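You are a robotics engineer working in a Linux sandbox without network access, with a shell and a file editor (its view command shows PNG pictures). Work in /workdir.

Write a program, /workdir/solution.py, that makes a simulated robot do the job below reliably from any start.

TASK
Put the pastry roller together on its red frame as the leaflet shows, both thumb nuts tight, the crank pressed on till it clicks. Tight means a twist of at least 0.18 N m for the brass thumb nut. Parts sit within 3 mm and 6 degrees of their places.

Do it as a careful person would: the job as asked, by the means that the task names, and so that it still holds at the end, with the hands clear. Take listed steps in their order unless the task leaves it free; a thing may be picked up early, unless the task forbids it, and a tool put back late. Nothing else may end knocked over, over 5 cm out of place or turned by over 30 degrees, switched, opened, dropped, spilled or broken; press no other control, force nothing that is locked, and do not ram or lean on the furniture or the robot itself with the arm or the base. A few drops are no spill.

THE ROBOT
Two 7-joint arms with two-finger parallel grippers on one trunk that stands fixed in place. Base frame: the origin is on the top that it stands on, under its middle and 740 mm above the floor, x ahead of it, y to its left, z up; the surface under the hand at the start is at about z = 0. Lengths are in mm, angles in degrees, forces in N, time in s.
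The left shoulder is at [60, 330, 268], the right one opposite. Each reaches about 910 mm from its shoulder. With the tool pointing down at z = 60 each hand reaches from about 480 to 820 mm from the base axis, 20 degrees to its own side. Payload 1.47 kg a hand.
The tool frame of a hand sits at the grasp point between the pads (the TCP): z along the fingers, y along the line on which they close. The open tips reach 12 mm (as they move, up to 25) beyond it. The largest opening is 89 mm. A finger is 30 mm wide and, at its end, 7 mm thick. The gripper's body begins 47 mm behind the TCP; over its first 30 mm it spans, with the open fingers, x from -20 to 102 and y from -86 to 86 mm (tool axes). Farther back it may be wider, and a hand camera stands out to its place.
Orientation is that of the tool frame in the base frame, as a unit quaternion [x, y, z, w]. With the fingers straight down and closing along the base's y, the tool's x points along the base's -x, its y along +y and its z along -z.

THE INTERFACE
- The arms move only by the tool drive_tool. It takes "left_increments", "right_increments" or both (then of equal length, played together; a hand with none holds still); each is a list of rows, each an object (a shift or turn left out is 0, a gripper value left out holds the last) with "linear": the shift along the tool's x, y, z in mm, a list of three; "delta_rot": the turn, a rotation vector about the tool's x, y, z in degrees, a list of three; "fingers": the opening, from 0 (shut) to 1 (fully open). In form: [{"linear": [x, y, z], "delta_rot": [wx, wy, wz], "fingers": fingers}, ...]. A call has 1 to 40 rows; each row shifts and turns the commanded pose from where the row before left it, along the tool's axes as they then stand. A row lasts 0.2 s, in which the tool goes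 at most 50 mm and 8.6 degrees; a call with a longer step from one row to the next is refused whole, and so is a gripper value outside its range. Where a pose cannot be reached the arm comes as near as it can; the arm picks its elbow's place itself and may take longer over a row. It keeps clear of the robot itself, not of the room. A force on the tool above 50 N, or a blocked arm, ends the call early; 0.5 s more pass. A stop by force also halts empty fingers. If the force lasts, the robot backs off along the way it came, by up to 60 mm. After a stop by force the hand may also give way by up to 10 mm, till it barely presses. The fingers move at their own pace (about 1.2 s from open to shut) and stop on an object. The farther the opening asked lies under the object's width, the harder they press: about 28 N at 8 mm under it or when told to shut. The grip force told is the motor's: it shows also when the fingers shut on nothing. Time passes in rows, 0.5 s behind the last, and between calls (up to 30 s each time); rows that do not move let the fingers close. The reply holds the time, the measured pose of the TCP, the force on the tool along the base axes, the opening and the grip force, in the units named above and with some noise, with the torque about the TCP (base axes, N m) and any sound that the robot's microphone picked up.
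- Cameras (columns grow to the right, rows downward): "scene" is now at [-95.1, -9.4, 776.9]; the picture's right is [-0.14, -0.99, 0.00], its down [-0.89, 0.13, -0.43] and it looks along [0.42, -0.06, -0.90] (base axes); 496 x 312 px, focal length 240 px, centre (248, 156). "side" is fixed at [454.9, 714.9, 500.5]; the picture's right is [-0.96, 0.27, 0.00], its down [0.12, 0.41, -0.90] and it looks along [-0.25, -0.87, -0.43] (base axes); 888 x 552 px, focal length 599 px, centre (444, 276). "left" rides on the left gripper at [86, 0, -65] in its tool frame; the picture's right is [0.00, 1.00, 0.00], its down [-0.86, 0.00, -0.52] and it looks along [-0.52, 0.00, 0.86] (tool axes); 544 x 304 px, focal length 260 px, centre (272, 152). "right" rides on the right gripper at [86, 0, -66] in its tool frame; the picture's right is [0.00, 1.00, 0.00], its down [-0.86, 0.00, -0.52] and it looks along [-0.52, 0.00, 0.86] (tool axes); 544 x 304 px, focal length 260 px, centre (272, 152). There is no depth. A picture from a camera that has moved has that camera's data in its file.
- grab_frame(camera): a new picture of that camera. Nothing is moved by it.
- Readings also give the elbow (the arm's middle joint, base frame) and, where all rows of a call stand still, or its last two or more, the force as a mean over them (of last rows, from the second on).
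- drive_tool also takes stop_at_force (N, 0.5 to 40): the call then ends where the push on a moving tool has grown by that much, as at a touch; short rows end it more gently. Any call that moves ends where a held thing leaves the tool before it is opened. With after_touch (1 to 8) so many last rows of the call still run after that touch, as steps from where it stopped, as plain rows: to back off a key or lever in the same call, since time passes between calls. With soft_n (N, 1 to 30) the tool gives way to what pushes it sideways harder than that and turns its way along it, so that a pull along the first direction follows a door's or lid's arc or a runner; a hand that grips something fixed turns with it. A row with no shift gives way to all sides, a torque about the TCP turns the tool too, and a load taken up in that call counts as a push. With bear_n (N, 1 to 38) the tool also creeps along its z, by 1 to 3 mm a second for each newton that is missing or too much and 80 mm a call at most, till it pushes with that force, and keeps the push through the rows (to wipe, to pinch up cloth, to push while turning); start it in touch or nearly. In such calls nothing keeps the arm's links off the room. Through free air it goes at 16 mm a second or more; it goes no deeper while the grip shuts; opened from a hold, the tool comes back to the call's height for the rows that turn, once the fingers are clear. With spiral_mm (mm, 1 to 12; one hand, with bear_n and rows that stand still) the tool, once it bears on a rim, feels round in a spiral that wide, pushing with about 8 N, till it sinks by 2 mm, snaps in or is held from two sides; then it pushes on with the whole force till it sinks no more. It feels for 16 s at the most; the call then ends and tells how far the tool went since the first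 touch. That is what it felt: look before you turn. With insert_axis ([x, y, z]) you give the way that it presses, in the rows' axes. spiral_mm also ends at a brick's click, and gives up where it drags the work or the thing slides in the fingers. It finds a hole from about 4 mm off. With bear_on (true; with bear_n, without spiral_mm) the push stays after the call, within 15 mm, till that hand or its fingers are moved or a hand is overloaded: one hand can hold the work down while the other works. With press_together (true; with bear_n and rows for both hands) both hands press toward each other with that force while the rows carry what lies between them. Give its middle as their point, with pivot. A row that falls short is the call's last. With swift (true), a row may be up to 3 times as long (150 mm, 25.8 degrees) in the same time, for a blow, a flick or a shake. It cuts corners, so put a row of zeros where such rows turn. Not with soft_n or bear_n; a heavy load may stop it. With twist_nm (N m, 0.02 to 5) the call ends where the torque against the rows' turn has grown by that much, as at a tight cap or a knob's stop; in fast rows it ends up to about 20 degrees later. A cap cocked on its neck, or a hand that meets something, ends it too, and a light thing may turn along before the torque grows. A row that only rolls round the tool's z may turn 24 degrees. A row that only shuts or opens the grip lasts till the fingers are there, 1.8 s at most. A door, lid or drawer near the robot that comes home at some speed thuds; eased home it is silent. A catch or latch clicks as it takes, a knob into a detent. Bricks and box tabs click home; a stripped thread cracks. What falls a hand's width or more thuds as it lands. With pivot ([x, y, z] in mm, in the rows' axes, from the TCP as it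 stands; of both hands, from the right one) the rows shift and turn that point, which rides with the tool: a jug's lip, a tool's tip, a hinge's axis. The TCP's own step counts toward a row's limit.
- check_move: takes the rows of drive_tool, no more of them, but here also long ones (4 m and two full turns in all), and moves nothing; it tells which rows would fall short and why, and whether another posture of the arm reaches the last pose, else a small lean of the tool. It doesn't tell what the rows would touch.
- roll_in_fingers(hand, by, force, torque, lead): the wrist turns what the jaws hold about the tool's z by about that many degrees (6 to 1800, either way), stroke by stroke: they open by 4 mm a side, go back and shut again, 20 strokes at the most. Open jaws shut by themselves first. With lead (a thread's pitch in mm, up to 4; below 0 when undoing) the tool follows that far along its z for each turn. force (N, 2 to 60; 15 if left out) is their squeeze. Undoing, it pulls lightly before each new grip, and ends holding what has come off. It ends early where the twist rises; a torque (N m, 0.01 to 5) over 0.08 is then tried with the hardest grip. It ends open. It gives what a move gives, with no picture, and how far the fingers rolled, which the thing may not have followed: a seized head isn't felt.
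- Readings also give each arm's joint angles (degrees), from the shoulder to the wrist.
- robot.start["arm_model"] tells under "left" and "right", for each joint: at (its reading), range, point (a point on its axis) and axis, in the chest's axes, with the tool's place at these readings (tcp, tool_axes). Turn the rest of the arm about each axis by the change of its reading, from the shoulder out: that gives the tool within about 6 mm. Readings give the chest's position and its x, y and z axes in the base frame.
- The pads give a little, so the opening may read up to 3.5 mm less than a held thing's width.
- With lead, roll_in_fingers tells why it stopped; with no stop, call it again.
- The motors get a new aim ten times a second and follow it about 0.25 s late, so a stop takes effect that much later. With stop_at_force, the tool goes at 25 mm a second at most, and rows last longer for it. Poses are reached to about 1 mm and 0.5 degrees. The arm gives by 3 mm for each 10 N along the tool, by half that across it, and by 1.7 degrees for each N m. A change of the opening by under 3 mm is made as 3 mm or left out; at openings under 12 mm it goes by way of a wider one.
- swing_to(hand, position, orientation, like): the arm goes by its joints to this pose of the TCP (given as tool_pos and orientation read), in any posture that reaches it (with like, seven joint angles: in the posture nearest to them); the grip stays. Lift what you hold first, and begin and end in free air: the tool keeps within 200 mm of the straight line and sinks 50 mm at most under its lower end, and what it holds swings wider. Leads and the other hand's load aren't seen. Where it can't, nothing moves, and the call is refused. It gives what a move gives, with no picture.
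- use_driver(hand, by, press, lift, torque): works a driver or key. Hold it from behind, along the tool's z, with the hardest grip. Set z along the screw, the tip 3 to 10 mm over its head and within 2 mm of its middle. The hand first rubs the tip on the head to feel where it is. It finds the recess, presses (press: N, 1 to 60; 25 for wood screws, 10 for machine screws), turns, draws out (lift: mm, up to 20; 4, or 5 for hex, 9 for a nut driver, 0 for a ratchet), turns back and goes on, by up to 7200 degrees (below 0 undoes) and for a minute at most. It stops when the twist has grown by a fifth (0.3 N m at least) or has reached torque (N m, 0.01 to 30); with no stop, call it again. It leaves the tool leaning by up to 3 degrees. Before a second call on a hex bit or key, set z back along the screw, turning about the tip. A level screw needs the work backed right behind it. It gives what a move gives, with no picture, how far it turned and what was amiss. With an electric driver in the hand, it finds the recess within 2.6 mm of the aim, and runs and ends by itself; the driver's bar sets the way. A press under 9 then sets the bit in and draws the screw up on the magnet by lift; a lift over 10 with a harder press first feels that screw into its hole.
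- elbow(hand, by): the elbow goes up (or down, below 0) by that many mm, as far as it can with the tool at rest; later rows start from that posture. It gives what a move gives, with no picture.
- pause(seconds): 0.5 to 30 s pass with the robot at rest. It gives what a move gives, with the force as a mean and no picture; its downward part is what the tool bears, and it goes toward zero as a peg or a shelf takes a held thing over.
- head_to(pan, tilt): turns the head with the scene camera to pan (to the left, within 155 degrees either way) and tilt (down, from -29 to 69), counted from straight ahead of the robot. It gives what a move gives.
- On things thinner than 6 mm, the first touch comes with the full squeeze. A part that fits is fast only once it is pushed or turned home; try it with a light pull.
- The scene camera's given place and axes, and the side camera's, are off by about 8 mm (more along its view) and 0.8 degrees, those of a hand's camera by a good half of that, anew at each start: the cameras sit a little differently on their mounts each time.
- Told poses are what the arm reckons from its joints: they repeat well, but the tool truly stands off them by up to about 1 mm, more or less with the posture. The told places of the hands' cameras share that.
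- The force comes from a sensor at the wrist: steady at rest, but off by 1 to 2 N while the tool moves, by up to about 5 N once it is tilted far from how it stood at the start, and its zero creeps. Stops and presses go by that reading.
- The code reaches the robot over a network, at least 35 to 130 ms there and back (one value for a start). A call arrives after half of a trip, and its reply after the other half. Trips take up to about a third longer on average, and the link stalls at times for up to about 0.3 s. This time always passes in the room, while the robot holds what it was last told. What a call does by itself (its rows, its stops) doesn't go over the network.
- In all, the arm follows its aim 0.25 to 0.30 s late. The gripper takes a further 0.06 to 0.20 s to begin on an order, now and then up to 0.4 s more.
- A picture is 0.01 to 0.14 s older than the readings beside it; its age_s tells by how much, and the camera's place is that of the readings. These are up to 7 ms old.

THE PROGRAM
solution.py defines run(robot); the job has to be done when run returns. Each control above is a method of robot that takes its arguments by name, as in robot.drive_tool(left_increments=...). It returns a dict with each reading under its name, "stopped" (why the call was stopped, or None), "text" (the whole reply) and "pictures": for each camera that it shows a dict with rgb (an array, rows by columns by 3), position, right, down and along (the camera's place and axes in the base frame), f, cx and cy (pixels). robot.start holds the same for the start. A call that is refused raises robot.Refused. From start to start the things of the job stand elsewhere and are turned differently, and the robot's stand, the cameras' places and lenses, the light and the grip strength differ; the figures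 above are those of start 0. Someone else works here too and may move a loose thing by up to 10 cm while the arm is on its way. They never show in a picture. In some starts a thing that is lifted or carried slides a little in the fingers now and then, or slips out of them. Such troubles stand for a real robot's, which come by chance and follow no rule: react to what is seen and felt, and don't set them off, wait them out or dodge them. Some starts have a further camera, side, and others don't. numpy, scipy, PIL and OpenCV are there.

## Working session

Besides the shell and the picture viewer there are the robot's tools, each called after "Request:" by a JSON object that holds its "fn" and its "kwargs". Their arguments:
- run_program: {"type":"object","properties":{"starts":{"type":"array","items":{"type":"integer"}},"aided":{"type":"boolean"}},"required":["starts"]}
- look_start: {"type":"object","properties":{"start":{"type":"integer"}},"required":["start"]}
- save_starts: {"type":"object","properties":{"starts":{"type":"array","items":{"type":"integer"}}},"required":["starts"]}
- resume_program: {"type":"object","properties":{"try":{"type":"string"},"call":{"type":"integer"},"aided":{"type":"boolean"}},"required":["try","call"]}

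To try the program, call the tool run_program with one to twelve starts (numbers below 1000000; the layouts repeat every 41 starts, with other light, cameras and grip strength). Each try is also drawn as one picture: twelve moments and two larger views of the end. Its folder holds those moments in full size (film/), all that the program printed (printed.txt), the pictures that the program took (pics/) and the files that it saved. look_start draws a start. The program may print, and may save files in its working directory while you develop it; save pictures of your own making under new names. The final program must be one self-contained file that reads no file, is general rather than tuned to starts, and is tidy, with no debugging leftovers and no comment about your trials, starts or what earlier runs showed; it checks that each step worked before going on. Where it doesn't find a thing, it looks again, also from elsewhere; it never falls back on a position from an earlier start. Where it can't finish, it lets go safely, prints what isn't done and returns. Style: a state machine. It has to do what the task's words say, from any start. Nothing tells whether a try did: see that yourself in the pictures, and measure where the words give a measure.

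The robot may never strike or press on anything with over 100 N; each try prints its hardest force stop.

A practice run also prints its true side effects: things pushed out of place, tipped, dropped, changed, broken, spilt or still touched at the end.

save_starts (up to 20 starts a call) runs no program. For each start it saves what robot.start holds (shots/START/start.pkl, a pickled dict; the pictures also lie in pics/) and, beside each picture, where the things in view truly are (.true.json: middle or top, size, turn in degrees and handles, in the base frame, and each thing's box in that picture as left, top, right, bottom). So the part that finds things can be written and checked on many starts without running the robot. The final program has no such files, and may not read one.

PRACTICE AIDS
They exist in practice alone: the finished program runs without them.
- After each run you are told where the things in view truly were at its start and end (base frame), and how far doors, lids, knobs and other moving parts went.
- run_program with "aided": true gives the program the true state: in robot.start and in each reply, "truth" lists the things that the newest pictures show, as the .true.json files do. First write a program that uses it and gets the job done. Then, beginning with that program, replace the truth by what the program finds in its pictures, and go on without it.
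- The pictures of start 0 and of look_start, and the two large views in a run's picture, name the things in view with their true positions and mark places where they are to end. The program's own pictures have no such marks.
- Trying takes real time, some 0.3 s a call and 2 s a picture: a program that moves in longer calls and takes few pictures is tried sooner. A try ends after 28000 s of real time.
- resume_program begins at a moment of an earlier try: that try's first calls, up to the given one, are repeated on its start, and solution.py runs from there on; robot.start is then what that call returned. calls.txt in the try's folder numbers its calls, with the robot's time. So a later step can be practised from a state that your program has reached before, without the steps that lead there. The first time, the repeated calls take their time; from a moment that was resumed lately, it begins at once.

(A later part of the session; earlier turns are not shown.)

```bash
cd /workdir; ls; wc -l src/*.py; cat src/00_head.py src/10_pose.py src/20_solids.py
```

```text
dev
pics
runs
shots
solution.py
src
start0
   12 src/00_head.py
   67 src/10_pose.py
  173 src/20_solids.py
  135 src/30_things.py
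  187 src/40_vision.py
  130 src/45_find.py
  177 src/50_arm.py
  115 src/60_room.py
  158 src/70_plan.py
  369 src/80_job.py
 1523 total
"""Assembles the pastry roller on its red frame, step by step as its leaflet shows.

Lengths are in mm, angles in degrees and forces in N.  A pose is a 4 x 4 matrix.
"""
import functools
import itertools
import math

import cv2
import numpy as np
from scipy.spatial.transform import Rotation


# ---------------------------------------------------------------- poses

X, Y, Z = np.eye(3)


def pose(position=(0, 0, 0), turn=None):
    matrix = np.eye(4)
    matrix[:3, 3] = position
    if turn is not None:
        matrix[:3, :3] = turn
    return matrix


def shift(x=0.0, y=0.0, z=0.0):
    return pose((x, y, z))


def spin(vector):
    """The pose that turns by a rotation vector."""
    return pose(turn=cv2.Rodrigues(np.radians(np.asarray(vector, float)))[0])


def nudge(six):
    """The pose with the given three shifts and rotation vector."""
    return shift(*six[:3]) @ spin(six[3:])


def flat(x, y, z, yaw):
    return shift(x, y, z) @ spin(Z * yaw)


def inverse(matrix):
    return pose(-matrix[:3, :3].T @ matrix[:3, 3], matrix[:3, :3].T)


def carry(matrix, points):
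    return np.asarray(points, float) @ matrix[:3, :3].T + matrix[:3, 3]


def turn_of(matrix):
    return Rotation.from_matrix(matrix[:3, :3]).as_rotvec(degrees=True)


def yaw_of(matrix):
    return math.degrees(math.atan2(matrix[1, 0], matrix[0, 0]))


def raised(matrix, height):
    return shift(z=max(height - matrix[2, 3], 0.0)) @ matrix


def norm(vectors):
    return np.sqrt(np.einsum("...i,...i->...", vectors, vectors))


def largest(vectors):
    return np.maximum(np.maximum(vectors[..., 0], vectors[..., 1]), vectors[..., 2])


def unit(vectors):
    return vectors / np.maximum(norm(vectors), 1e-9)[..., None]


def wrap(angle):
    return (angle + 180.0) % 360.0 - 180.0


# ---------------------------------------------------------------- solids
#
# Every solid tells its edges as seen from an eye (points, tangents, the way out of the solid
# or zero at an inner edge, and which of them face the eye), whether it hides points from
# that eye, and how far points are from it.

SKIN = 0.35


def along(length, step):
    count = max(1, round(length / step))
    return (np.arange(count) + 0.5) / count


def circle(centre, axis, radius, step):
    first = unit(np.cross(axis, X if abs(axis[0]) < 0.9 else Y))
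    second = np.cross(axis, first)
    angle = 2 * np.pi * along(max(2 * np.pi * radius, 10 * step), step)[:, None]
    out = np.cos(angle) * first + np.sin(angle) * second
    return centre + radius * out, np.cross(axis, out), out


class Box:
    def __init__(self, xs, ys, zs, rounded=0.0):
        self.low, self.high = np.array([xs, ys, zs], float).T
        self.rounded = rounded
        self.sampled = {}

    def sample(self, step):
        axes, rows = np.eye(3), []
        middle, half = (self.low + self.high) / 2, (self.high - self.low) / 2
        for k, one, two in itertools.product(range(3), (-1, 1), (-1, 1)):
            first, second = one * axes[k - 1], two * axes[k - 2]
            for t in along(2 * half[k], step):
                point = middle + half * (first + second + (2 * t - 1) * axes[k])
                rows.append((point, axes[k], first, second))
        return np.array(rows).transpose(1, 0, 2)

    def edges(self, eye, step):
        if step not in self.sampled:
            self.sampled[step] = self.sample(step)
        points, tangents, first, second = self.sampled[step]
        ray = eye - points
        sees_first, sees_second = np.sum(ray * first, 1) > 0, np.sum(ray * second, 1) > 0
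        outline = sees_first != sees_second
        out = unit(np.cross(tangents, ray))
        out *= (np.sign(np.sum(out * (first + second), 1)) * outline)[:, None]
        if self.rounded:
            return points + self.rounded * (out - first - second), tangents, out, outline
        return points, tangents, out, sees_first | sees_second

    def hides(self, points, eye):
        ray, skin = eye - points + 1e-9, SKIN + 0.3 * self.rounded
        one, two = (self.low + skin - points) / ray, (self.high - skin - points) / ray
        enter, leave = largest(np.minimum(one, two)), -largest(-np.maximum(one, two))
        return (leave > np.maximum(enter, 0)) & (enter < 1)

    def distance(self, points):
        beyond = np.maximum(self.low - points, points - self.high)
        return norm(np.maximum(beyond, 0)) + np.minimum(largest(beyond), 0)

    def hull(self):
        return np.array(list(itertools.product(*zip(self.low, self.high))))


class Rod:
    def __init__(self, start, end, radius):
        self.start, self.end, self.radius = np.array(start, float), np.array(end, float), radius
        self.length = norm(self.end - self.start)
        self.axis = (self.end - self.start) / self.length

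    def edges(self, eye, step):
        pieces = []
        for centre, face in ((self.start, -self.axis), (self.end, self.axis)):
            points, tangents, radial = circle(centre, self.axis, self.radius, step)
            ray = eye - points
            sees_face, sees_side = ray @ face > 0, np.sum(ray * radial, 1) > 0
            out = unit(np.cross(tangents, ray))
            out *= (np.sign(np.sum(out * (radial + face), 1)) * (sees_face != sees_side))[:, None]
            pieces.append((points, tangents, out, sees_face | sees_side))
        toward = eye - self.start
        toward = toward - (toward @ self.axis) * self.axis
        cosine = min(1.0, self.radius / max(norm(toward), 1e-9))
        line = self.start + along(self.length, step)[:, None] * (self.end - self.start)
        ones = np.ones((len(line), 1))
        for side in (-1, 1):
            out = cosine * unit(toward) + side * math.sqrt(1 - cosine ** 2) * np.cross(self.axis, unit(toward))
            pieces.append((line + self.radius * out, ones * self.axis, ones * out, ones[:, 0] * cosine < 1))
        return [np.concatenate(column) for column in zip(*pieces)]

    def hides(self, points, eye):
        offset, ray = points - self.start, eye - points
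        height, climb = offset @ self.axis, ray @ self.axis + 1e-9
        offset, ray = offset - height[:, None] * self.axis, ray - climb[:, None] * self.axis
        a, b = np.sum(ray * ray, 1) + 1e-12, np.sum(offset * ray, 1)
        spread = b * b - a * (np.sum(offset * offset, 1) - (self.radius - SKIN) ** 2)
        root = np.sqrt(np.maximum(spread, 0))
        one, two = (SKIN - height) / climb, (self.length - SKIN - height) / climb
        enter = np.maximum((-b - root) / a, np.minimum(one, two))
        leave = np.minimum((-b + root) / a, np.maximum(one, two))
        return (spread > 0) & (leave > np.maximum(enter, 0)) & (enter < 1)

    def distance(self, points):
        offset = points - self.start
        height = offset @ self.axis
        beside = norm(offset - height[..., None] * self.axis) - self.radius
        beyond = np.maximum(-height, height - self.length)
        return np.hypot(np.maximum(beside, 0), np.maximum(beyond, 0)) + np.minimum(np.maximum(beside, beyond), 0)

    def hull(self):
        return np.concatenate([circle(centre, self.axis, self.radius, self.radius / 2.5)[0]
                               for centre in (self.start, self.end)])


class Bore:
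    """The rim of a hole in a face that looks along the axis."""

    def __init__(self, centre, axis, radius):
        self.centre, self.axis, self.radius = np.array(centre, float), np.array(axis, float), radius

    def edges(self, eye, step):
        points, tangents, _ = circle(self.centre, self.axis, self.radius, step * 0.7)
        return points, tangents, 0 * points, unit(eye - points) @ self.axis > 0.2


def upright(x, y, zs, radius):
    return Rod((x, y, zs[0]), (x, y, zs[1]), radius)


def lying(x, ys, z, radius):
    return Rod((x, ys[0], z), (x, ys[1], z), radius)


class Shape:
    """A rigid thing made of solids."""

    def __init__(self, solids, bores=()):
        self.solids, self.bores = list(solids), list(bores)
        hulls = [solid.hull() for solid in self.solids]
        self.hull, self.splits = np.concatenate(hulls), np.cumsum([len(hull) for hull in hulls])[:-1]
        self.middle = (self.hull.min(0) + self.hull.max(0)) / 2
        self.corners = np.array(list(itertools.product(*zip(self.hull.min(0), self.middle, self.hull.max(0)))))

    def hides(self, points, eye):
        return np.any([solid.hides(points, eye) for solid in self.solids], 0)

    def distance(self, points):
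        return np.min([solid.distance(points) for solid in self.solids], 0)

    def cloud(self, step):
        """Points that lie a step apart on the solids' surfaces."""
        clouds = []
        for solid in self.solids:
            hull = solid.hull()
            lines = [np.linspace(low, high, 1 + math.ceil((high - low) / step))
                     for low, high in zip(hull.min(0), hull.max(0))]
            points = np.stack(np.meshgrid(*lines), -1).reshape(-1, 3)
            clouds += [points[np.abs(solid.distance(points) + 0.4 * step) < 0.6 * step], hull]
        return np.concatenate(clouds)

    def edges(self, eye, step):
        """Points, tangents and outward directions of all edges, and which of them show."""
        pieces = [piece.edges(eye, step) for piece in self.solids + self.bores]
        points, tangents, out, shows = [np.concatenate(column) for column in zip(*pieces)]
        owner = np.concatenate([np.full(len(piece[0]), k) for k, piece in enumerate(pieces)])
        shows &= ~self.hides(points, eye)
        for k, solid in enumerate(self.solids):
            shows &= (owner == k) | (owner >= len(self.solids)) | (solid.distance(points) > SKIN)
        beside = points + out
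        out[self.hides(beside + 300 * unit(beside - eye), eye)] = 0
        return points, tangents, out, shows
```

```bash
cd /workdir; cat src/30_things.py src/50_arm.py
```

```text
# ---------------------------------------------------------------- the things of the job
#
# A part's own axes are the frame's when it is in place: the rollers lie along y, the crank is
# on the side of -y, the chute on the side of -x and z is up.

SIDE_Y, POST_X, POST_RADIUS = 70.0, 20.0, 4.0
DECK_Z, SHORT_POST_Z, STUD_Z = 55.0, 146.0, 162.0
PEG_X, PEG_Y, PEG_SHOULDER_Z, PEG_Z = -56.0, 40.0, 92.5, 99.0
BLOCK_HEIGHT, SPACER_HEIGHT, BRIDGE_HEIGHT, NUT_HEIGHT = 30.0, 9.0, 24.0, 18.0
NOTCH_Z, SHAFT_RADIUS, ROLLER_RADIUS = 20.3, 4.5, 18.0
STUB_ROOT_Y, STUB_END_Y, CRANK_THROW = -90.0, -100.0, 52.0


def pin(x, y, low, high, radius):
    return [upright(x, y, (low, high - 1.2), radius), upright(x, y, (high - 2.2, high), radius - 1.2)]


def post_height(x, y):
    return STUD_Z if x * y < 0 else SHORT_POST_Z


def link(y, height):
    """The two bosses that slide over a pair of posts, and their holes."""
    return ([upright(x, y, (0, height), 7.9) for x in (-POST_X, POST_X)],
            [Bore((x, y, height), Z, 4.4) for x in (-POST_X, POST_X)])


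def frame_shapes():
    body = [Box((-74.8, 44.8), (-99.8, 99.8), (0.3, 7), 0.5), Box((-65.5, 33.3), (-81.5, 81.5), (4, DECK_Z - 1), 2)]
    pins = []
    for side in (-1, 1):
        for x in (-POST_X, POST_X):
            pins += pin(x, side * SIDE_Y, DECK_Z - 3, post_height(x, side), POST_RADIUS - 0.1)
        pins += [upright(PEG_X, side * PEG_Y, (DECK_Z - 3, PEG_SHOULDER_Z), 5.9)]
        pins += pin(PEG_X, side * PEG_Y, PEG_SHOULDER_Z - 3, PEG_Z, 3)
    return Shape(body), Shape(pins)


def block_shape():
    bosses, holes = link(0, BLOCK_HEIGHT)
    web = [Box((-20, 20), (-7, 7), (0, NOTCH_Z))]
    web += [Box(xs, (-7, 7), (0, BLOCK_HEIGHT)) for xs in ((-20, -5.5), (5.5, 20))]
    return Shape(bosses + web, holes)


def spacer_shape():
    bosses, holes = link(0, SPACER_HEIGHT)
    return Shape(bosses + [Box((-20, 20), (-7, 7), (0, SPACER_HEIGHT))], holes)


def bridge_shape():
    solids, holes = [Box((-10.6, 10.6), (-SIDE_Y, SIDE_Y), (16, BRIDGE_HEIGHT - 0.2))], []
    for y in (-SIDE_Y, SIDE_Y):
        bosses, bores = link(y, BRIDGE_HEIGHT)
        solids += bosses + [Box((-20, 20), (y - 7, y + 7), (0, BRIDGE_HEIGHT))]
        holes += bores
    return Shape(solids, holes)


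def roller_shape(driven):
    solids = [lying(0, (-60.2, 60.2), 0, ROLLER_RADIUS),
              lying(0, (STUB_ROOT_Y if driven else -81, 81), 0, SHAFT_RADIUS)]
    return Shape(solids + [lying(0, (STUB_END_Y, STUB_ROOT_Y + 1), 0, 3)] * driven)


def chute_shape():
    walls = [Box((-27, 27), ys, (0, 18)) for ys in ((-56, -52.5), (52.5, 56))]
    return Shape([Box((-27, 27), (-56, 56), (0, 4))] + walls, [Bore((0, y, 4), Z, 3.5) for y in (-PEG_Y, PEG_Y)])


def nut_shape():
    return Shape([upright(0, 0, (0, 7), 8), upright(0, 0, (6.3, NUT_HEIGHT - 0.7), 12.8)],
                 [Bore((0, 0, NUT_HEIGHT), Z, 4)])


def crank_shape():
    return Shape([lying(0, (-18, 0), 0, 9.8), Box((0, 58), (-18, -12), (-5.5, 5.5)),
                  lying(CRANK_THROW, (-52, -18), 0, 9.8), lying(CRANK_THROW, (-56, -51), 0, 7)],
                 [Bore((0, 0, 0), Y, 3.6)])


def tip_reach(opening):
    """How far the finger tips stand beyond the TCP."""
    return math.sqrt(59.0 ** 2 - (opening / 2 - 7.5) ** 2) - 34.0


def finger_solids(opening):
    gap, tip = opening / 2, tip_reach(opening)
    steps = ((7.5, 0, 17), (11.5, 17, 38), (17, 38, 50), (30, 50, 58), (58 - 0.37 * gap, 58, 110))
    return [Box((-15, 15), sorted((side * gap, side * (gap + thickness))), (tip - back, tip - front))
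            for side in (-1, 1) for thickness, front, back in steps]


@functools.cache
def hand_shape(opening):
    """The gripper with its camera, and the room that they sweep as they back off."""
    return Shape(finger_solids(opening) + [
        Box((-21, 21), (-50, 50), (-77, -47)), Box((-38, 38), (-53, 53), (-160, -77)),
        Box((-62, -35), (-19, 19), (-200, -77)), Box((68, 104), (-17, 17), (-200, -48)),
        Box((30, 80), (-9, 9), (-200, -70)), upright(0, 0, (-290, -160), 46)])


class Kind:
    """A kind of thing.

    It is told by the colour of its mark, which is all of it or some of it.  Its rests are the
    ways it can lie on a top, the right way up first.  Its twins are the turns after which it
    looks the same.  A pinch is a point in it, the line on which the jaws close and its width there.
    """

    def __init__(self, name, shape, colour, pinches=(), mark=None, toppled=(), twins=(Z * 180,), inner=0.2):
        self.name, self.shape, self.colour, self.pinches, self.mark = name, shape, colour, pinches, mark or shape
        self.inner, self.cloud = inner, shape.cloud(4.0 if pinches else 6.0)
        turned = [np.eye(4)] + [spin(vector) for vector in toppled]
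        self.rests = [shift(z=-carry(turn, shape.hull)[:, 2].min()) @ turn for turn in turned]
        self.twins = [np.eye(4)] + [spin(vector) for vector in twins]


FRAME_BODY, FRAME_PINS = frame_shapes()
FRAME = Kind("frame", Shape(FRAME_BODY.solids + FRAME_PINS.solids), "red", mark=FRAME_BODY, twins=())
BLOCK = Kind("bearing block", block_shape(), "dark", [((0, 0, 15), Y, 14), ((0, 0, 15), X, 55.8)],
             toppled=(X * 90, X * 180))
SPACER = Kind("spacer", spacer_shape(), "blue", [((0, 0, 4.5), Y, 14), ((0, 0, 4.5), X, 55.8)], toppled=(X * 90,))
DRIVE_ROLLER = Kind("wooden roller", roller_shape(True), "pale", [((0, y, 0), X, 36) for y in (0, -12, 12)],
                    mark=Shape([lying(0, (STUB_END_Y, -61), 0, 3.5), lying(0, (61, 81), 0, 3.5)]), twins=())
TOP_ROLLER = Kind("white roller", roller_shape(False), "pale", [((0, y, 0), X, 36) for y in (0, -12, 12)])
BRIDGE = Kind("bridge", bridge_shape(), "pale", [((0, y, 20), X, 21.2) for y in (0, -18, 18)], toppled=(Y * 180,))
NUT = Kind("thumb nut", nut_shape(), "gold", [((0, 0, 12), Y, 25.6)], toppled=(Y * 90, Y * 180),
           twins=[Z * angle for angle in range(30, 360, 30)], inner=0.5)
CHUTE = Kind("chute", chute_shape(), "pale", [((0, 54.25, 11), Y, 3.5), ((0, 54.25, 9), X, 54), ((0, 0, 2), X, 54)],
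             toppled=(Y * 90, Y * 180))
CRANK = Kind("crank", crank_shape(), "red", [((26, -15, 0), Y, 6), ((CRANK_THROW, -37, 0), X, 19.6)],
             mark=Shape(crank_shape().solids[2:]), toppled=(X * 180,), twins=())


# ---------------------------------------------------------------- the arms

FINGERS_DOWN = spin(Y * 180)
FULL_OPENING = 88.8
UPPER_ARM, FOREARM, WRIST = np.array([[52.5, 0, 293], [-77.5, 0, 342.5], [-76, 0, 246.8]])


def turns(axis, angles):
    """Rotation matrices about one axis, for one angle or many."""
    angles = np.radians(angles)[..., None, None]
    cross = np.cross(np.eye(3), axis)
    return np.eye(3) + np.sin(angles) * cross + (1 - np.cos(angles)) * (cross @ cross)


class Kinematics:
    """The postures of one arm, with its elbow up."""

    def __init__(self, model, chest):
        self.shoulder = np.array(model["point"][0]) + chest
        self.signs = np.where(np.arange(7) % 2, 1.0, np.sign(model["axis"][0][2]))
        self.limits = np.array(model["range"])

    def links(self, joints):
        """Where the elbow and the wrist are, and the tool's pose."""
        matrices = [turns(axis, angle) for axis, angle in zip((Z, Y, Z, Y, Z, Y, Z), joints * self.signs)]
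        upper = matrices[0] @ matrices[1] @ matrices[2]
        lower = upper @ matrices[3]
        hand = lower @ matrices[4] @ matrices[5]
        elbow = self.shoulder + upper @ UPPER_ARM
        wrist = elbow + lower @ FOREARM
        return elbow, wrist, pose(wrist + hand @ WRIST, hand @ matrices[6] @ turns(Z, 180.0))

    def tool(self, joints):
        return self.links(joints)[2]

    def postures(self, tool):
        """Joint angles that reach a pose, for a fan of angles of the last joint."""
        last = np.arange(-172.0, 173.0, 2.0)
        wrist = tool[:3, :3] @ turns(Z, -last - 180)
        reach = tool[:3, 3] - wrist @ WRIST - self.shoulder
        cosine = (norm(reach) ** 2 - UPPER_ARM @ UPPER_ARM - FOREARM @ FOREARM) / (2 * norm(UPPER_ARM) * norm(FOREARM))
        bend = np.degrees(np.arccos(np.clip(cosine, -1, 1)) + math.atan2(UPPER_ARM[0], UPPER_ARM[2])
                          - math.atan2(FOREARM[0], FOREARM[2]))
        local, reach, hinge = unit(UPPER_ARM @ turns(Y, bend) + FOREARM), unit(reach), wrist[:, :, 1]
        first = unit(reach - hinge * np.sum(reach * hinge, 1)[:, None])
        share = local[:, 2:] / np.sum(reach * first, 1)[:, None]
        valid = (np.abs(cosine) < 1) & (np.abs(share[:, 0]) < 1)
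        found = []
        for side in (-1, 1):
            forward = first * share + side * np.cross(hinge, first) * np.sqrt(np.maximum(1 - share ** 2, 0))
            across = unit(reach - forward * local[:, 2:]) * np.sign(local[:, :1])
            lower = np.stack([across, np.cross(forward, across), forward], 2)
            upper, rest = lower @ turns(Y, -bend), lower.transpose(0, 2, 1) @ wrist
            lean = np.where(upper[:, 2, 0] > 0, -1.0, 1.0)
            angles = np.degrees([np.arctan2(lean * upper[:, 1, 2], lean * upper[:, 0, 2]),
                                 lean * np.arccos(np.clip(upper[:, 2, 2], -1, 1)),
                                 np.arctan2(lean * upper[:, 2, 1], -lean * upper[:, 2, 0]), np.radians(bend),
                                 np.arctan2(-rest[:, 0, 1], rest[:, 1, 1]),
                                 np.arctan2(-rest[:, 2, 0], rest[:, 2, 2]), np.radians(last)])
            found.append((angles.T * self.signs)[valid])
        return np.concatenate(found)

    def best(self, tool):
        """The most natural posture for a pose and its strain; (None, inf) where there is none."""
        joints = self.postures(tool)
        room = np.minimum(joints - self.limits[:, 0], self.limits[:, 1] - joints)
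        swivel = np.abs(joints[:, 2] * np.sin(np.radians(joints[:, 1])))
        fit = (room.min(1) > 3) & (swivel < 20) & (np.abs(joints[:, 4]) < 110) & (joints[:, 5] > 8)
        fit &= (joints[:, 3] > 36) & (np.abs(joints[:, 0]) < 160)
        if not fit.any():
            return None, math.inf
        strain = np.sum(np.maximum(1 - room / (30, 30, 30, 25, 30, 30, 50), 0) ** 2, 1) * 4
        strain += (swivel / 12) ** 2 + (joints[:, 2] / 120) ** 2 + (joints[:, 4] / 90) ** 2
        strain += np.maximum(1 - (joints[:, 3] - 23) / 40, 0) ** 2 * 6 + np.maximum(1 - joints[:, 5] / 30, 0) ** 2 * 3
        pick = np.argmin(np.where(fit, strain, math.inf))
        return joints[pick], strain[pick]


class Trouble(Exception):
    """A step did not go as planned."""


class Arm:
    """One arm with its gripper and camera."""

    def __init__(self, robot, hand):
        self.robot, self.hand = robot, hand
        self.kinematics = Kinematics(robot.start["arm_model"][hand], np.array(robot.start["chest position"]))
        self.camera = Camera()
        self.take(robot.start)
        self.aim = self.tool

    def take(self, reply):
        """Notes the readings of a reply."""
        def reading(name):
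            return np.array(reply[f"{self.hand}_{name}"], float)

        self.tool = pose(reading("tool_pos"), Rotation.from_quat(reading("orientation")).as_matrix())
        self.force, self.torque, self.joints = reading("contact_force"), reading("ft_torque"), reading("joint angles")
        self.opening, self.squeeze = float(reading("grip_width")), float(reading("grip_force"))
        self.stopped, self.text = reply["stopped"], reply["text"]
        self.short = f"{self.hand} hand out of reach" in self.text

    def call(self, control, **arguments):
        """Runs a control that decides by itself where the tool ends."""
        self.take(getattr(self.robot, control)(hand=self.hand, **arguments))
        self.aim = self.tool

    def rows(self, way, stride, swing=8.4):
        """The rows that lead from the commanded pose through the poses of a way."""
        rows, at = [], self.aim
        for goal in way:
            step, turn = goal[:3, 3] - at[:3, 3], turn_of(inverse(at) @ goal)
            count = max(1, math.ceil(norm(step) / stride), math.ceil(norm(turn) / swing))
            for k in range(count):
                axes = (at @ spin(turn * k / count))[:3, :3]
                rows.append({"linear": (step @ axes / count).tolist(), "delta_rot": (turn / count).tolist()})
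            at = goal
        return rows

    def drive(self, *way, stride=45.0, opening=None, rest=0, **options):
        """Moves through the poses of a way; True if it got to the end."""
        rows = self.rows(way, stride) + [{} for _ in range(rest)]
        if opening is not None:
            rows[0]["fingers"] = min(opening / FULL_OPENING, 1.0)
        for first in range(0, len(rows), 40):
            self.take(self.robot.drive_tool(**{f"{self.hand}_increments": rows[first:first + 40]}, **options))
            if self.stopped or self.short:
                self.aim = self.tool
                return False
        self.aim = way[-1] if way else self.aim
        return True

    def go(self, *way, **options):
        """Moves through free air."""
        if not self.drive(*way, **options):
            raise Trouble(f"the {self.hand} arm: {self.stopped or 'a pose is out of reach'}")
        if norm(self.tool[:3, 3] - self.aim[:3, 3]) > 2.5:
            self.aim = self.tool

    def reaches(self, *way):
        """Asks the robot whether it can follow a way."""
        rows = self.rows(way if len(way) < 30 else [way[0], *way[1:-4:2], *way[-4:]], 400.0, 90.0)
        return "fall short" not in self.robot.check_move(**{f"{self.hand}_increments": rows[:40]})["text"]

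    def grip(self, opening):
        self.drive(opening=opening, rest=1)

    def step_to(self, goal, **options):
        """Moves to a pose nearby, allowing for a part of what the tool stands off its aim."""
        return self.drive(shift(*0.3 * (self.aim - self.tool)[:3, 3]) @ goal, rest=2, **options)

    def arc(self, start, goal):
        """A way between two poses that turns the joints evenly; the start lies near the tool."""
        joints, _ = self.kinematics.best(goal)
        if joints is None:
            raise Trouble(f"the {self.hand} arm has no posture for a pose")
        first, last = self.kinematics.tool(self.joints), self.kinematics.tool(joints)
        count = 1 + int(max(norm(goal[:3, 3] - start[:3, 3]) / 42, norm(turn_of(inverse(first) @ goal)) / 8,
                            abs(joints[6] - self.joints[6]) / 8))
        way = []
        for share in np.arange(1, count) / count:
            between = self.kinematics.tool(self.joints + share * (joints - self.joints))
            between[:3, 3] += (1 - share) * (start - first)[:3, 3] + share * (goal - last)[:3, 3]
            between[0, 3] = min(between[0, 3], max(start[0, 3], goal[0, 3], 380))
            between[2, 3] = (1 - share) * start[2, 3] + share * goal[2, 3]
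            way.append(between)
        return way + [goal]

    def raise_elbow(self):
        if abs(self.joints[2] * math.sin(math.radians(self.joints[1]))) > 14:
            self.call("elbow", by=200)

    def look(self):
        return View(self.robot.grab_frame(camera=self.hand)["pictures"][self.hand], self.camera, self.tool, self.opening)
```

```bash
cd /workdir; cat src/80_job.py
```

```text
# ---------------------------------------------------------------- the job

SURVEY = (("left", 260), ("right", -240), ("right", -420), ("right", -600), ("left", 90), ("left", -80))
FLOORS = (130, 180, 225, 280, 340)
NEAR_BY = np.array([1.5, 1.5, 0.2, 0.0, 0.0, 0.4])
IN_HAND = np.array([1.5, 0.0, 1.5, 0.0, 2.0, 0.0])
GOOD_ENOUGH = 0.33
TRIES = 6


def viewpoint(target, yaw, lean, distance):
    """The pose from which a hand camera looks at a spot; the lean is a rotation vector."""
    back = distance * np.array([0.34, 0, -0.94]) - CAMERA_IN_TOOL[:3, 3]
    return shift(*target) @ spin(lean) @ spin(Z * yaw) @ FINGERS_DOWN @ shift(*back)


def viewpoints(obstacles, arm, target, distance):
    """The easiest viewpoint on each side of a spot with its cost, the easiest first."""
    hinge = unit(np.cross(Z, target - arm.kinematics.shoulder))
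    found = []
    for yaw in (90, 180, -90, 0):
        tools = [(abs(lean) / 12, viewpoint(target, yaw, lean * hinge, distance + abs(lean)))
                 for lean in (0, -15, 15, -30, 30, -42)]
        found.append(min(((obstacles.cost(arm, tool, 0) + extra, tool) for extra, tool in tools), key=first_of))
    return sorted((option for option in found if option[0] < 12), key=first_of)


def first_of(option):
    return option[0]


class Job:
    """The state machine.  Each state is a method that does its part and returns the next state."""

    def __init__(self, robot):
        self.arms = {hand: Arm(robot, hand) for hand in ("left", "right")}
        self.room, self.steps, self.views = Room(), leaflet_steps(), []
        self.arm = self.arms["left"]
        self.pick = self.hold = self.target = None
        self.parked, self.mistaken, self.last_seen = set(), [], {}
        self.direct, self.troubles = True, 0

    def run(self, state):
        while state is not None:
            checkpoint(self, state)  #dev
            try:
                state = state()
            except Trouble as trouble:
                print(f"{self.step.label}: {trouble}")
                self.troubles += 1
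                state = self.recover if self.troubles < TRIES else self.give_up

    @property
    def step(self):
        return self.steps[min(len(self.room.built), len(self.steps) - 1)]

    # ------------------------------------------------------------ moving and looking

    def way_to(self, arm, goal, *onward):
        """A way that rises as far as it must to keep clear of everything, or None."""
        obstacles, ways = self.room.obstacles(), []
        loads = [(hand_shape(round(max(arm.opening, 45))), np.eye(4))]
        loads += [(self.step.kind.shape, self.hold)] * (self.hold is not None)

        def gap(tools):
            return min(obstacles.clearance(shape, tool @ held) for tool in tools for shape, held in loads)

        def above(tool):
            tools = [raised(tool, height) for height in sorted({max(floor, tool[2, 3]) for floor in FLOORS})]
            return [tool for tool in tools if arm.kinematics.best(tool)[1] < math.inf]

        starts, ends = above(arm.aim) or [arm.aim], above(goal)
        for start, end in sorted(itertools.product(starts, ends), key=lambda pair: pair[0][2, 3] + pair[1][2, 3]):
            arc = arm.arc(start, end)
            ways.append((-min(gap([start] + arc), 22), [start] + arc + [goal]))
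            if sum(option[0] <= -22 for option in ways) == 3:
                break
        ways = [way for narrowness, way in sorted(ways, key=first_of) if narrowness < -4]
        return next((way for way in ways[:3:2] if arm.reaches(*way, *onward)), None)

    def travel(self, goal, *onward, opening=None):
        """Takes the working arm to a pose; False if there is no way there and onward."""
        way = self.way_to(self.arm, goal, *onward)
        log("travel", self.arm.hand, goal[:3, 3], way and round(way[0][2, 3]))  #dev
        if way is not None:
            self.parked.discard(self.arm)
            self.arm.go(*way, opening=opening, rest=2)
            self.arm.raise_elbow()
        return way is not None

    def work_with(self, arm):
        """Parks the other arm at its side of the table."""
        for other in set(self.arms.values()) - self.parked - {arm}:
            self.arm = other
            left = flat(310, np.clip(self.room.frame[1, 3] + 620, 420, 600), 330, 180 + 30)
            if self.travel((left if other.hand == "left" else flat(300, -700, 330, 122)) @ FINGERS_DOWN):
                self.parked.add(other)
        self.arm = arm

    def look(self):
        view = self.arm.look()
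        if view.camera.calibrated:
            self.room.note_wood(view)
        return view

    def look_at(self, target, distance, skip=0):
        """A view of a spot by the arm that has it easiest, or None."""
        obstacles = self.room.obstacles()
        options = [(cost + 1.5 * (arm is not self.arm) + 9 * (not arm.camera.calibrated), arm, tool)
                   for arm in self.arms.values() for cost, tool in viewpoints(obstacles, arm, target, distance)]
        for _, arm, tool in sorted(options, key=first_of)[skip:skip + 3]:
            self.work_with(arm)
            if self.travel(tool, opening=0):
                return self.look()
        return None

    def add_things(self, kind, views, rests):
        """Notes things of a kind that show in the views, as far as they are still missing."""
        room = self.room
        missing = sum(step.kind is kind for step in self.steps[len(room.built):])
        missing -= sum(thing.kind is kind for thing in room.loose)
        for sighting in search(kind, views, rests, wanted=room.kit_test(), others=room.shapes()) if missing else ():
            taken = [thing.spot for thing in room.loose] + self.mistaken
            log("sighting", kind.name, sighting.spot, yaw_of(sighting.place), sighting.merit)  #dev
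            if missing and sighting.merit > GOOD_ENOUGH and all(norm(sighting.spot - spot) > 22 for spot in taken):
                room.loose.append(Thing(kind, sighting.place))
                missing -= 1

    def confirm(self, thing, views):
        """Fits a loose thing to new views; False if it isn't there."""
        sighting = Sighting(thing.kind, thing.place, views, others=self.room.shapes(), reaches=(6, 4, 2.5, 1.5))
        fit = sighting.fit  #dev
        log("confirm", thing.kind.name, sighting.spot, fit.moved, np.array([sighting.merit, fit.support, fit.detail, fit.seen, sighting.filled, sighting.apart]))  #dev
        if sighting.merit > GOOD_ENOUGH:
            thing.lies_at(sighting.place)
        return sighting.merit > GOOD_ENOUGH

    def lose(self, thing):
        self.room.loose.remove(thing)
        self.last_seen[thing.kind] = thing.spot

    def check_load(self):
        """Looks whether the part is still in the fingers and how it lies there; gives the view."""
        arm, kind, view = self.arm, self.step.kind, self.look()
        tips = arm.tool @ shift(z=tip_reach(self.pick.grip.width) - 6)
        sighting = Sighting(kind, arm.tool @ self.hold, [view], IN_HAND, pivot=tips, reaches=(6, 4, 2.5, 1.5, 1.5))
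        fit = sighting.fit
        log("load", arm.opening, fit.moved, np.array([fit.support, fit.detail, fit.seen, sighting.filled]))  #dev
        if arm.opening < self.pick.grip.width - 4 or fit.support < 0.3:
            self.last_seen[kind] = carry(arm.tool @ self.hold, kind.shape.middle) * (1, 1, 0)
            self.hold = None
            raise Trouble("it slipped out of the fingers")
        if norm(fit.moved[[0, 2, 4]] / IN_HAND[[0, 2, 4]]) > 1.3:
            self.hold = inverse(arm.tool) @ fit.place
        view.load = [(kind.shape, arm.tool @ self.hold)]
        return view

    def goal(self, distance):
        """The tool's pose when the part is so far short of its place."""
        return self.target @ self.step.short_by(distance) @ inverse(self.hold)

    def shortfall(self):
        """How far the part in the fingers is short of its place."""
        return (inverse(self.target) @ (self.arm.tool @ self.hold - self.target @ self.step.place))[:3, 3] @ self.step.back

    def let_go(self):
        self.arm.grip(self.pick.grip.width + 10)
        self.arm.drive(rest=1)
        self.hold = None

    # ------------------------------------------------------------ states: getting to know the place

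    def survey(self):
        """Looks over the table with both hand cameras and finds the frame."""
        for hand, y in SURVEY:
            arm = self.arms[hand]
            arm.go(*arm.arc(arm.aim, viewpoint((320, y, 0), 90, -20 * X, 370)), opening=0, rest=1)
            self.views.append(arm.look())
            self.room.note_wood(self.views[-1])
        frames = search(FRAME, self.views, FRAME.rests)
        if not frames:
            raise Trouble("the red frame is not to be seen")
        self.room.frame = frames[0].place
        self.room.outline()
        return self.calibrate

    def calibrate(self):
        """Looks at the frame from three sides with each hand, which tells how the cameras truly sit."""
        room = self.room
        for arm in self.arms.values():
            self.work_with(arm)
            options = viewpoints(room.obstacles(), arm, carry(room.frame, (-15, 0, 40)), 285)[:3]
            for _, tool in sorted(options, key=lambda option: arm.kinematics.best(option[1])[0][6]):
                if self.travel(tool):
                    self.views.append(arm.look())
        sighting = calibrate(room.frame, showing(self.views, FRAME.shape, room.frame))
        log("frame", sighting.place[:3, 3], yaw_of(sighting.place), sighting.fit.support, *[arm.camera.error for arm in self.arms.values()])  #dev
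        if sighting.fit.support < 0.45:
            raise Trouble("the red frame can't be measured")
        room.frame = sighting.place
        room.bare[:] = False
        for view in self.views:
            room.note_wood(view)
        for kind in dict.fromkeys(step.kind for step in self.steps):
            self.add_things(kind, self.views, kind.rests[:1])
        room.outline()
        self.views = []
        return self.choose

    def find(self):
        """Looks for the next part where it was last seen, then all round the frame."""
        kind, room = self.step.kind, self.room
        targets = [self.last_seen[kind]] * (kind in self.last_seen)
        targets += [carry(room.frame, (x, y, 0)) for y in (0, -230, 230, -380, 380) for x in (-160, 90)]
        for skip, target in itertools.product((0, 1), targets):
            view = self.look_at(target, 330, skip)
            if view is not None:
                self.add_things(kind, [view], kind.rests)
            if any(thing.kind is kind for thing in room.loose):
                return self.choose
        raise Trouble("it is not to be found")

    # ------------------------------------------------------------ states: fetching a part

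    def choose(self):
        """Chooses the part, the arm and the grip, and brings the hand over the part."""
        step, arms = self.step, list(self.arms.values())
        things = [thing for thing in self.room.loose if thing.kind is step.kind]
        if not things:
            return self.find
        for self.direct in (True, False):
            picks = [pick for thing in things for pick in
                     (direct_picks(self.room, arms, step, thing) if self.direct else slanting_picks(self.room, arms, thing))]
            refused = []
            for pick in sorted(picks, key=lambda pick: pick.cost + (pick.arm is not self.arm)):
                if sum(pick.arm is other.arm and norm((pick.tool - other.tool)[:3, 2:].T).dot((60, 0.2)) < 12 for other in refused) > 1:
                    continue
                log("try", step.label, self.direct, pick.arm.hand, pick.cost, pick.thing.spot, pick.tool[:3, 2], pick.opening)  #dev
                self.work_with(pick.arm)
                if self.travel(pick.tool @ shift(z=-105), pick.tool, opening=pick.opening):
                    self.pick = pick
                    return self.approach
                refused.append(pick)
        raise Trouble("no hand can get at it")

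    def approach(self):
        """Makes sure that the part still lies there, and comes down round it."""
        arm, pick, thing = self.arm, self.pick, self.pick.thing
        planned, views = pick.tool, []
        for distance in (None, 40):
            if distance:
                arm.go(pick.tool @ shift(z=-distance), rest=2)
            views.append(self.look())
            if not self.confirm(thing, views):
                self.lose(thing)
                self.add_things(thing.kind, views[-1:], thing.kind.rests)
                arm.go(planned @ shift(z=-105))
                return self.choose
        if not (arm.step_to(pick.tool @ shift(z=-8), stride=5, stop_at_force=8)
                and arm.step_to(pick.tool, stride=3, stop_at_force=8)):
            raise Trouble("the fingers met something on the way down")
        log("at grasp", (inverse(pick.tool) @ arm.tool)[:3, 3], arm.force)  #dev
        return self.grasp

    def grasp(self):
        """Shuts the fingers, measures how the part lies in them and lifts it."""
        arm, pick, kind = self.arm, self.pick, self.step.kind
        arm.grip(0)
        arm.drive(rest=2)
        if abs(arm.opening - pick.grip.width) > 4:
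            raise Trouble("the fingers did not close on it")
        lay, pinched = pick.thing.place @ pick.twin, arm.tool @ inverse(pick.grip.tool)
        expected = flat(*pinched[:2, 3], lay[2, 3], turn_of(pinched @ inverse(lay))[2]) @ pose(turn=lay[:3, :3])
        fit = Fit(kind.shape, expected, [self.look()], (1.5, 1.5, 0.1, 0, 0, 0.7), reaches=(5, 3, 1.5, 1.5))
        log("gripped", arm.opening, arm.force, fit.moved, np.array([fit.support, fit.detail, fit.seen]))  #dev
        self.hold = inverse(arm.tool) @ fit.place
        self.room.loose.remove(pick.thing)
        arm.go(shift(z=12) @ arm.aim, stride=6)
        arm.go(shift(z=45) @ arm.aim, stride=20, rest=1)
        self.check_load()
        return self.offer if self.direct else self.set_down

    def set_down(self):
        """Puts the part on a free spot of the table."""
        arm, step, opening = self.arm, self.step, self.pick.grip.width + 10
        places = stopovers(self.room, list(self.arms.values()), step, arm, self.hold, opening)
        for place in itertools.islice(places, 12):
            if self.travel(shift(z=40) @ place @ inverse(self.hold), place @ inverse(self.hold)):
                self.check_load()
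                tool = place @ inverse(self.hold)
                arm.go(shift(z=10) @ tool)
                arm.step_to(shift(z=-2) @ tool, stride=2, stop_at_force=4)
                log("set down", (arm.tool - tool)[:3, 3], arm.force)  #dev
                self.let_go()
                self.room.loose.append(Thing(step.kind, place))
                arm.go(arm.aim @ shift(z=-50), stride=20)
                return self.choose
        raise Trouble("there is no free spot for it")

    # ------------------------------------------------------------ states: putting a part on

    def offer(self):
        """Brings the part in front of its place and measures the frame from there."""
        arm, step, self.target = self.arm, self.step, self.room.frame
        if not self.travel(self.goal(step.entry + 45), self.goal(step.release)):
            raise Trouble("the arm can't reach its place")
        views = [self.check_load()]
        arm.step_to(self.goal(step.entry + 14), stride=15)
        views.append(self.check_load())
        fit = Fit(FRAME_PINS, self.room.frame, views, NEAR_BY, others=self.room.shapes()[1:] + [(FRAME_BODY, self.room.frame)],
                  pivot=self.room.frame @ shift(*step.place[:3, 3]))
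        log("target", fit.moved, np.array([fit.support, fit.seen]))  #dev
        if fit.support > 0.3:
            self.target = fit.place
        for distance in (8, 3):
            arm.step_to(self.goal(step.entry + distance), stride=3)
            log("aim", (arm.tool - self.goal(step.entry + distance))[:3, 3], turn_of(arm.tool @ inverse(self.goal(0))))  #dev
        return {NUT: self.screw, CRANK: self.press}.get(step.kind, self.lower)

    def lower(self):
        """Lowers the part over its posts or into its notches."""
        arm, step = self.arm, self.step
        end = step.release or -1.5
        for distance, stride in ((max(step.entry - 22, end), 2), (min(end + 6, step.entry - 22), 5), (end, 2)):
            if distance < self.shortfall() - 1 and distance >= end:
                free = arm.step_to(self.goal(distance), stride=stride, stop_at_force=6)
                log("lower", self.shortfall(), (arm.tool - self.goal(self.shortfall()))[:2, 3], arm.force, arm.torque, bool(arm.stopped))  #dev
                if not free:
                    break
        if self.shortfall() > step.release + 3:
            jam = arm.tool[:3, 3]  #dev
            arm.drive(rest=2, bear_n=5, spiral_mm=3)
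            log("spiral", self.shortfall(), arm.tool[:3, 3] - jam, arm.stopped)  #dev
        if self.shortfall() > step.release + 3:
            raise Trouble("it does not go on")
        self.let_go()
        return self.inspect

    def screw(self):
        return None

    def press(self):
        return None

    def inspect(self):
        """Backs off and looks whether the part sits in its place."""
        arm, step = self.arm, self.step
        arm.go(arm.aim @ shift(z=-30), stride=10)
        arm.go(raised(arm.aim, STUD_Z + 45), opening=self.pick.grip.width + 30, rest=1)
        place = self.room.frame @ step.place
        sighting = Sighting(step.kind, place, [self.look()], (1.5, 1.5, 3, 1, 1, 1), self.room.shapes())
        fit = sighting.fit  #dev
        log("inspect", fit.moved, np.array([fit.support, fit.detail, fit.seen, sighting.filled]))  #dev
        self.room.built.append((step.kind, place))
        self.troubles = 0
        return self.choose if len(self.room.built) < len(self.steps) else None

    def recover(self):
        return None

    def give_up(self):
        return None


def run(robot):
    job = Job(robot)
    job.run(job.survey)
```

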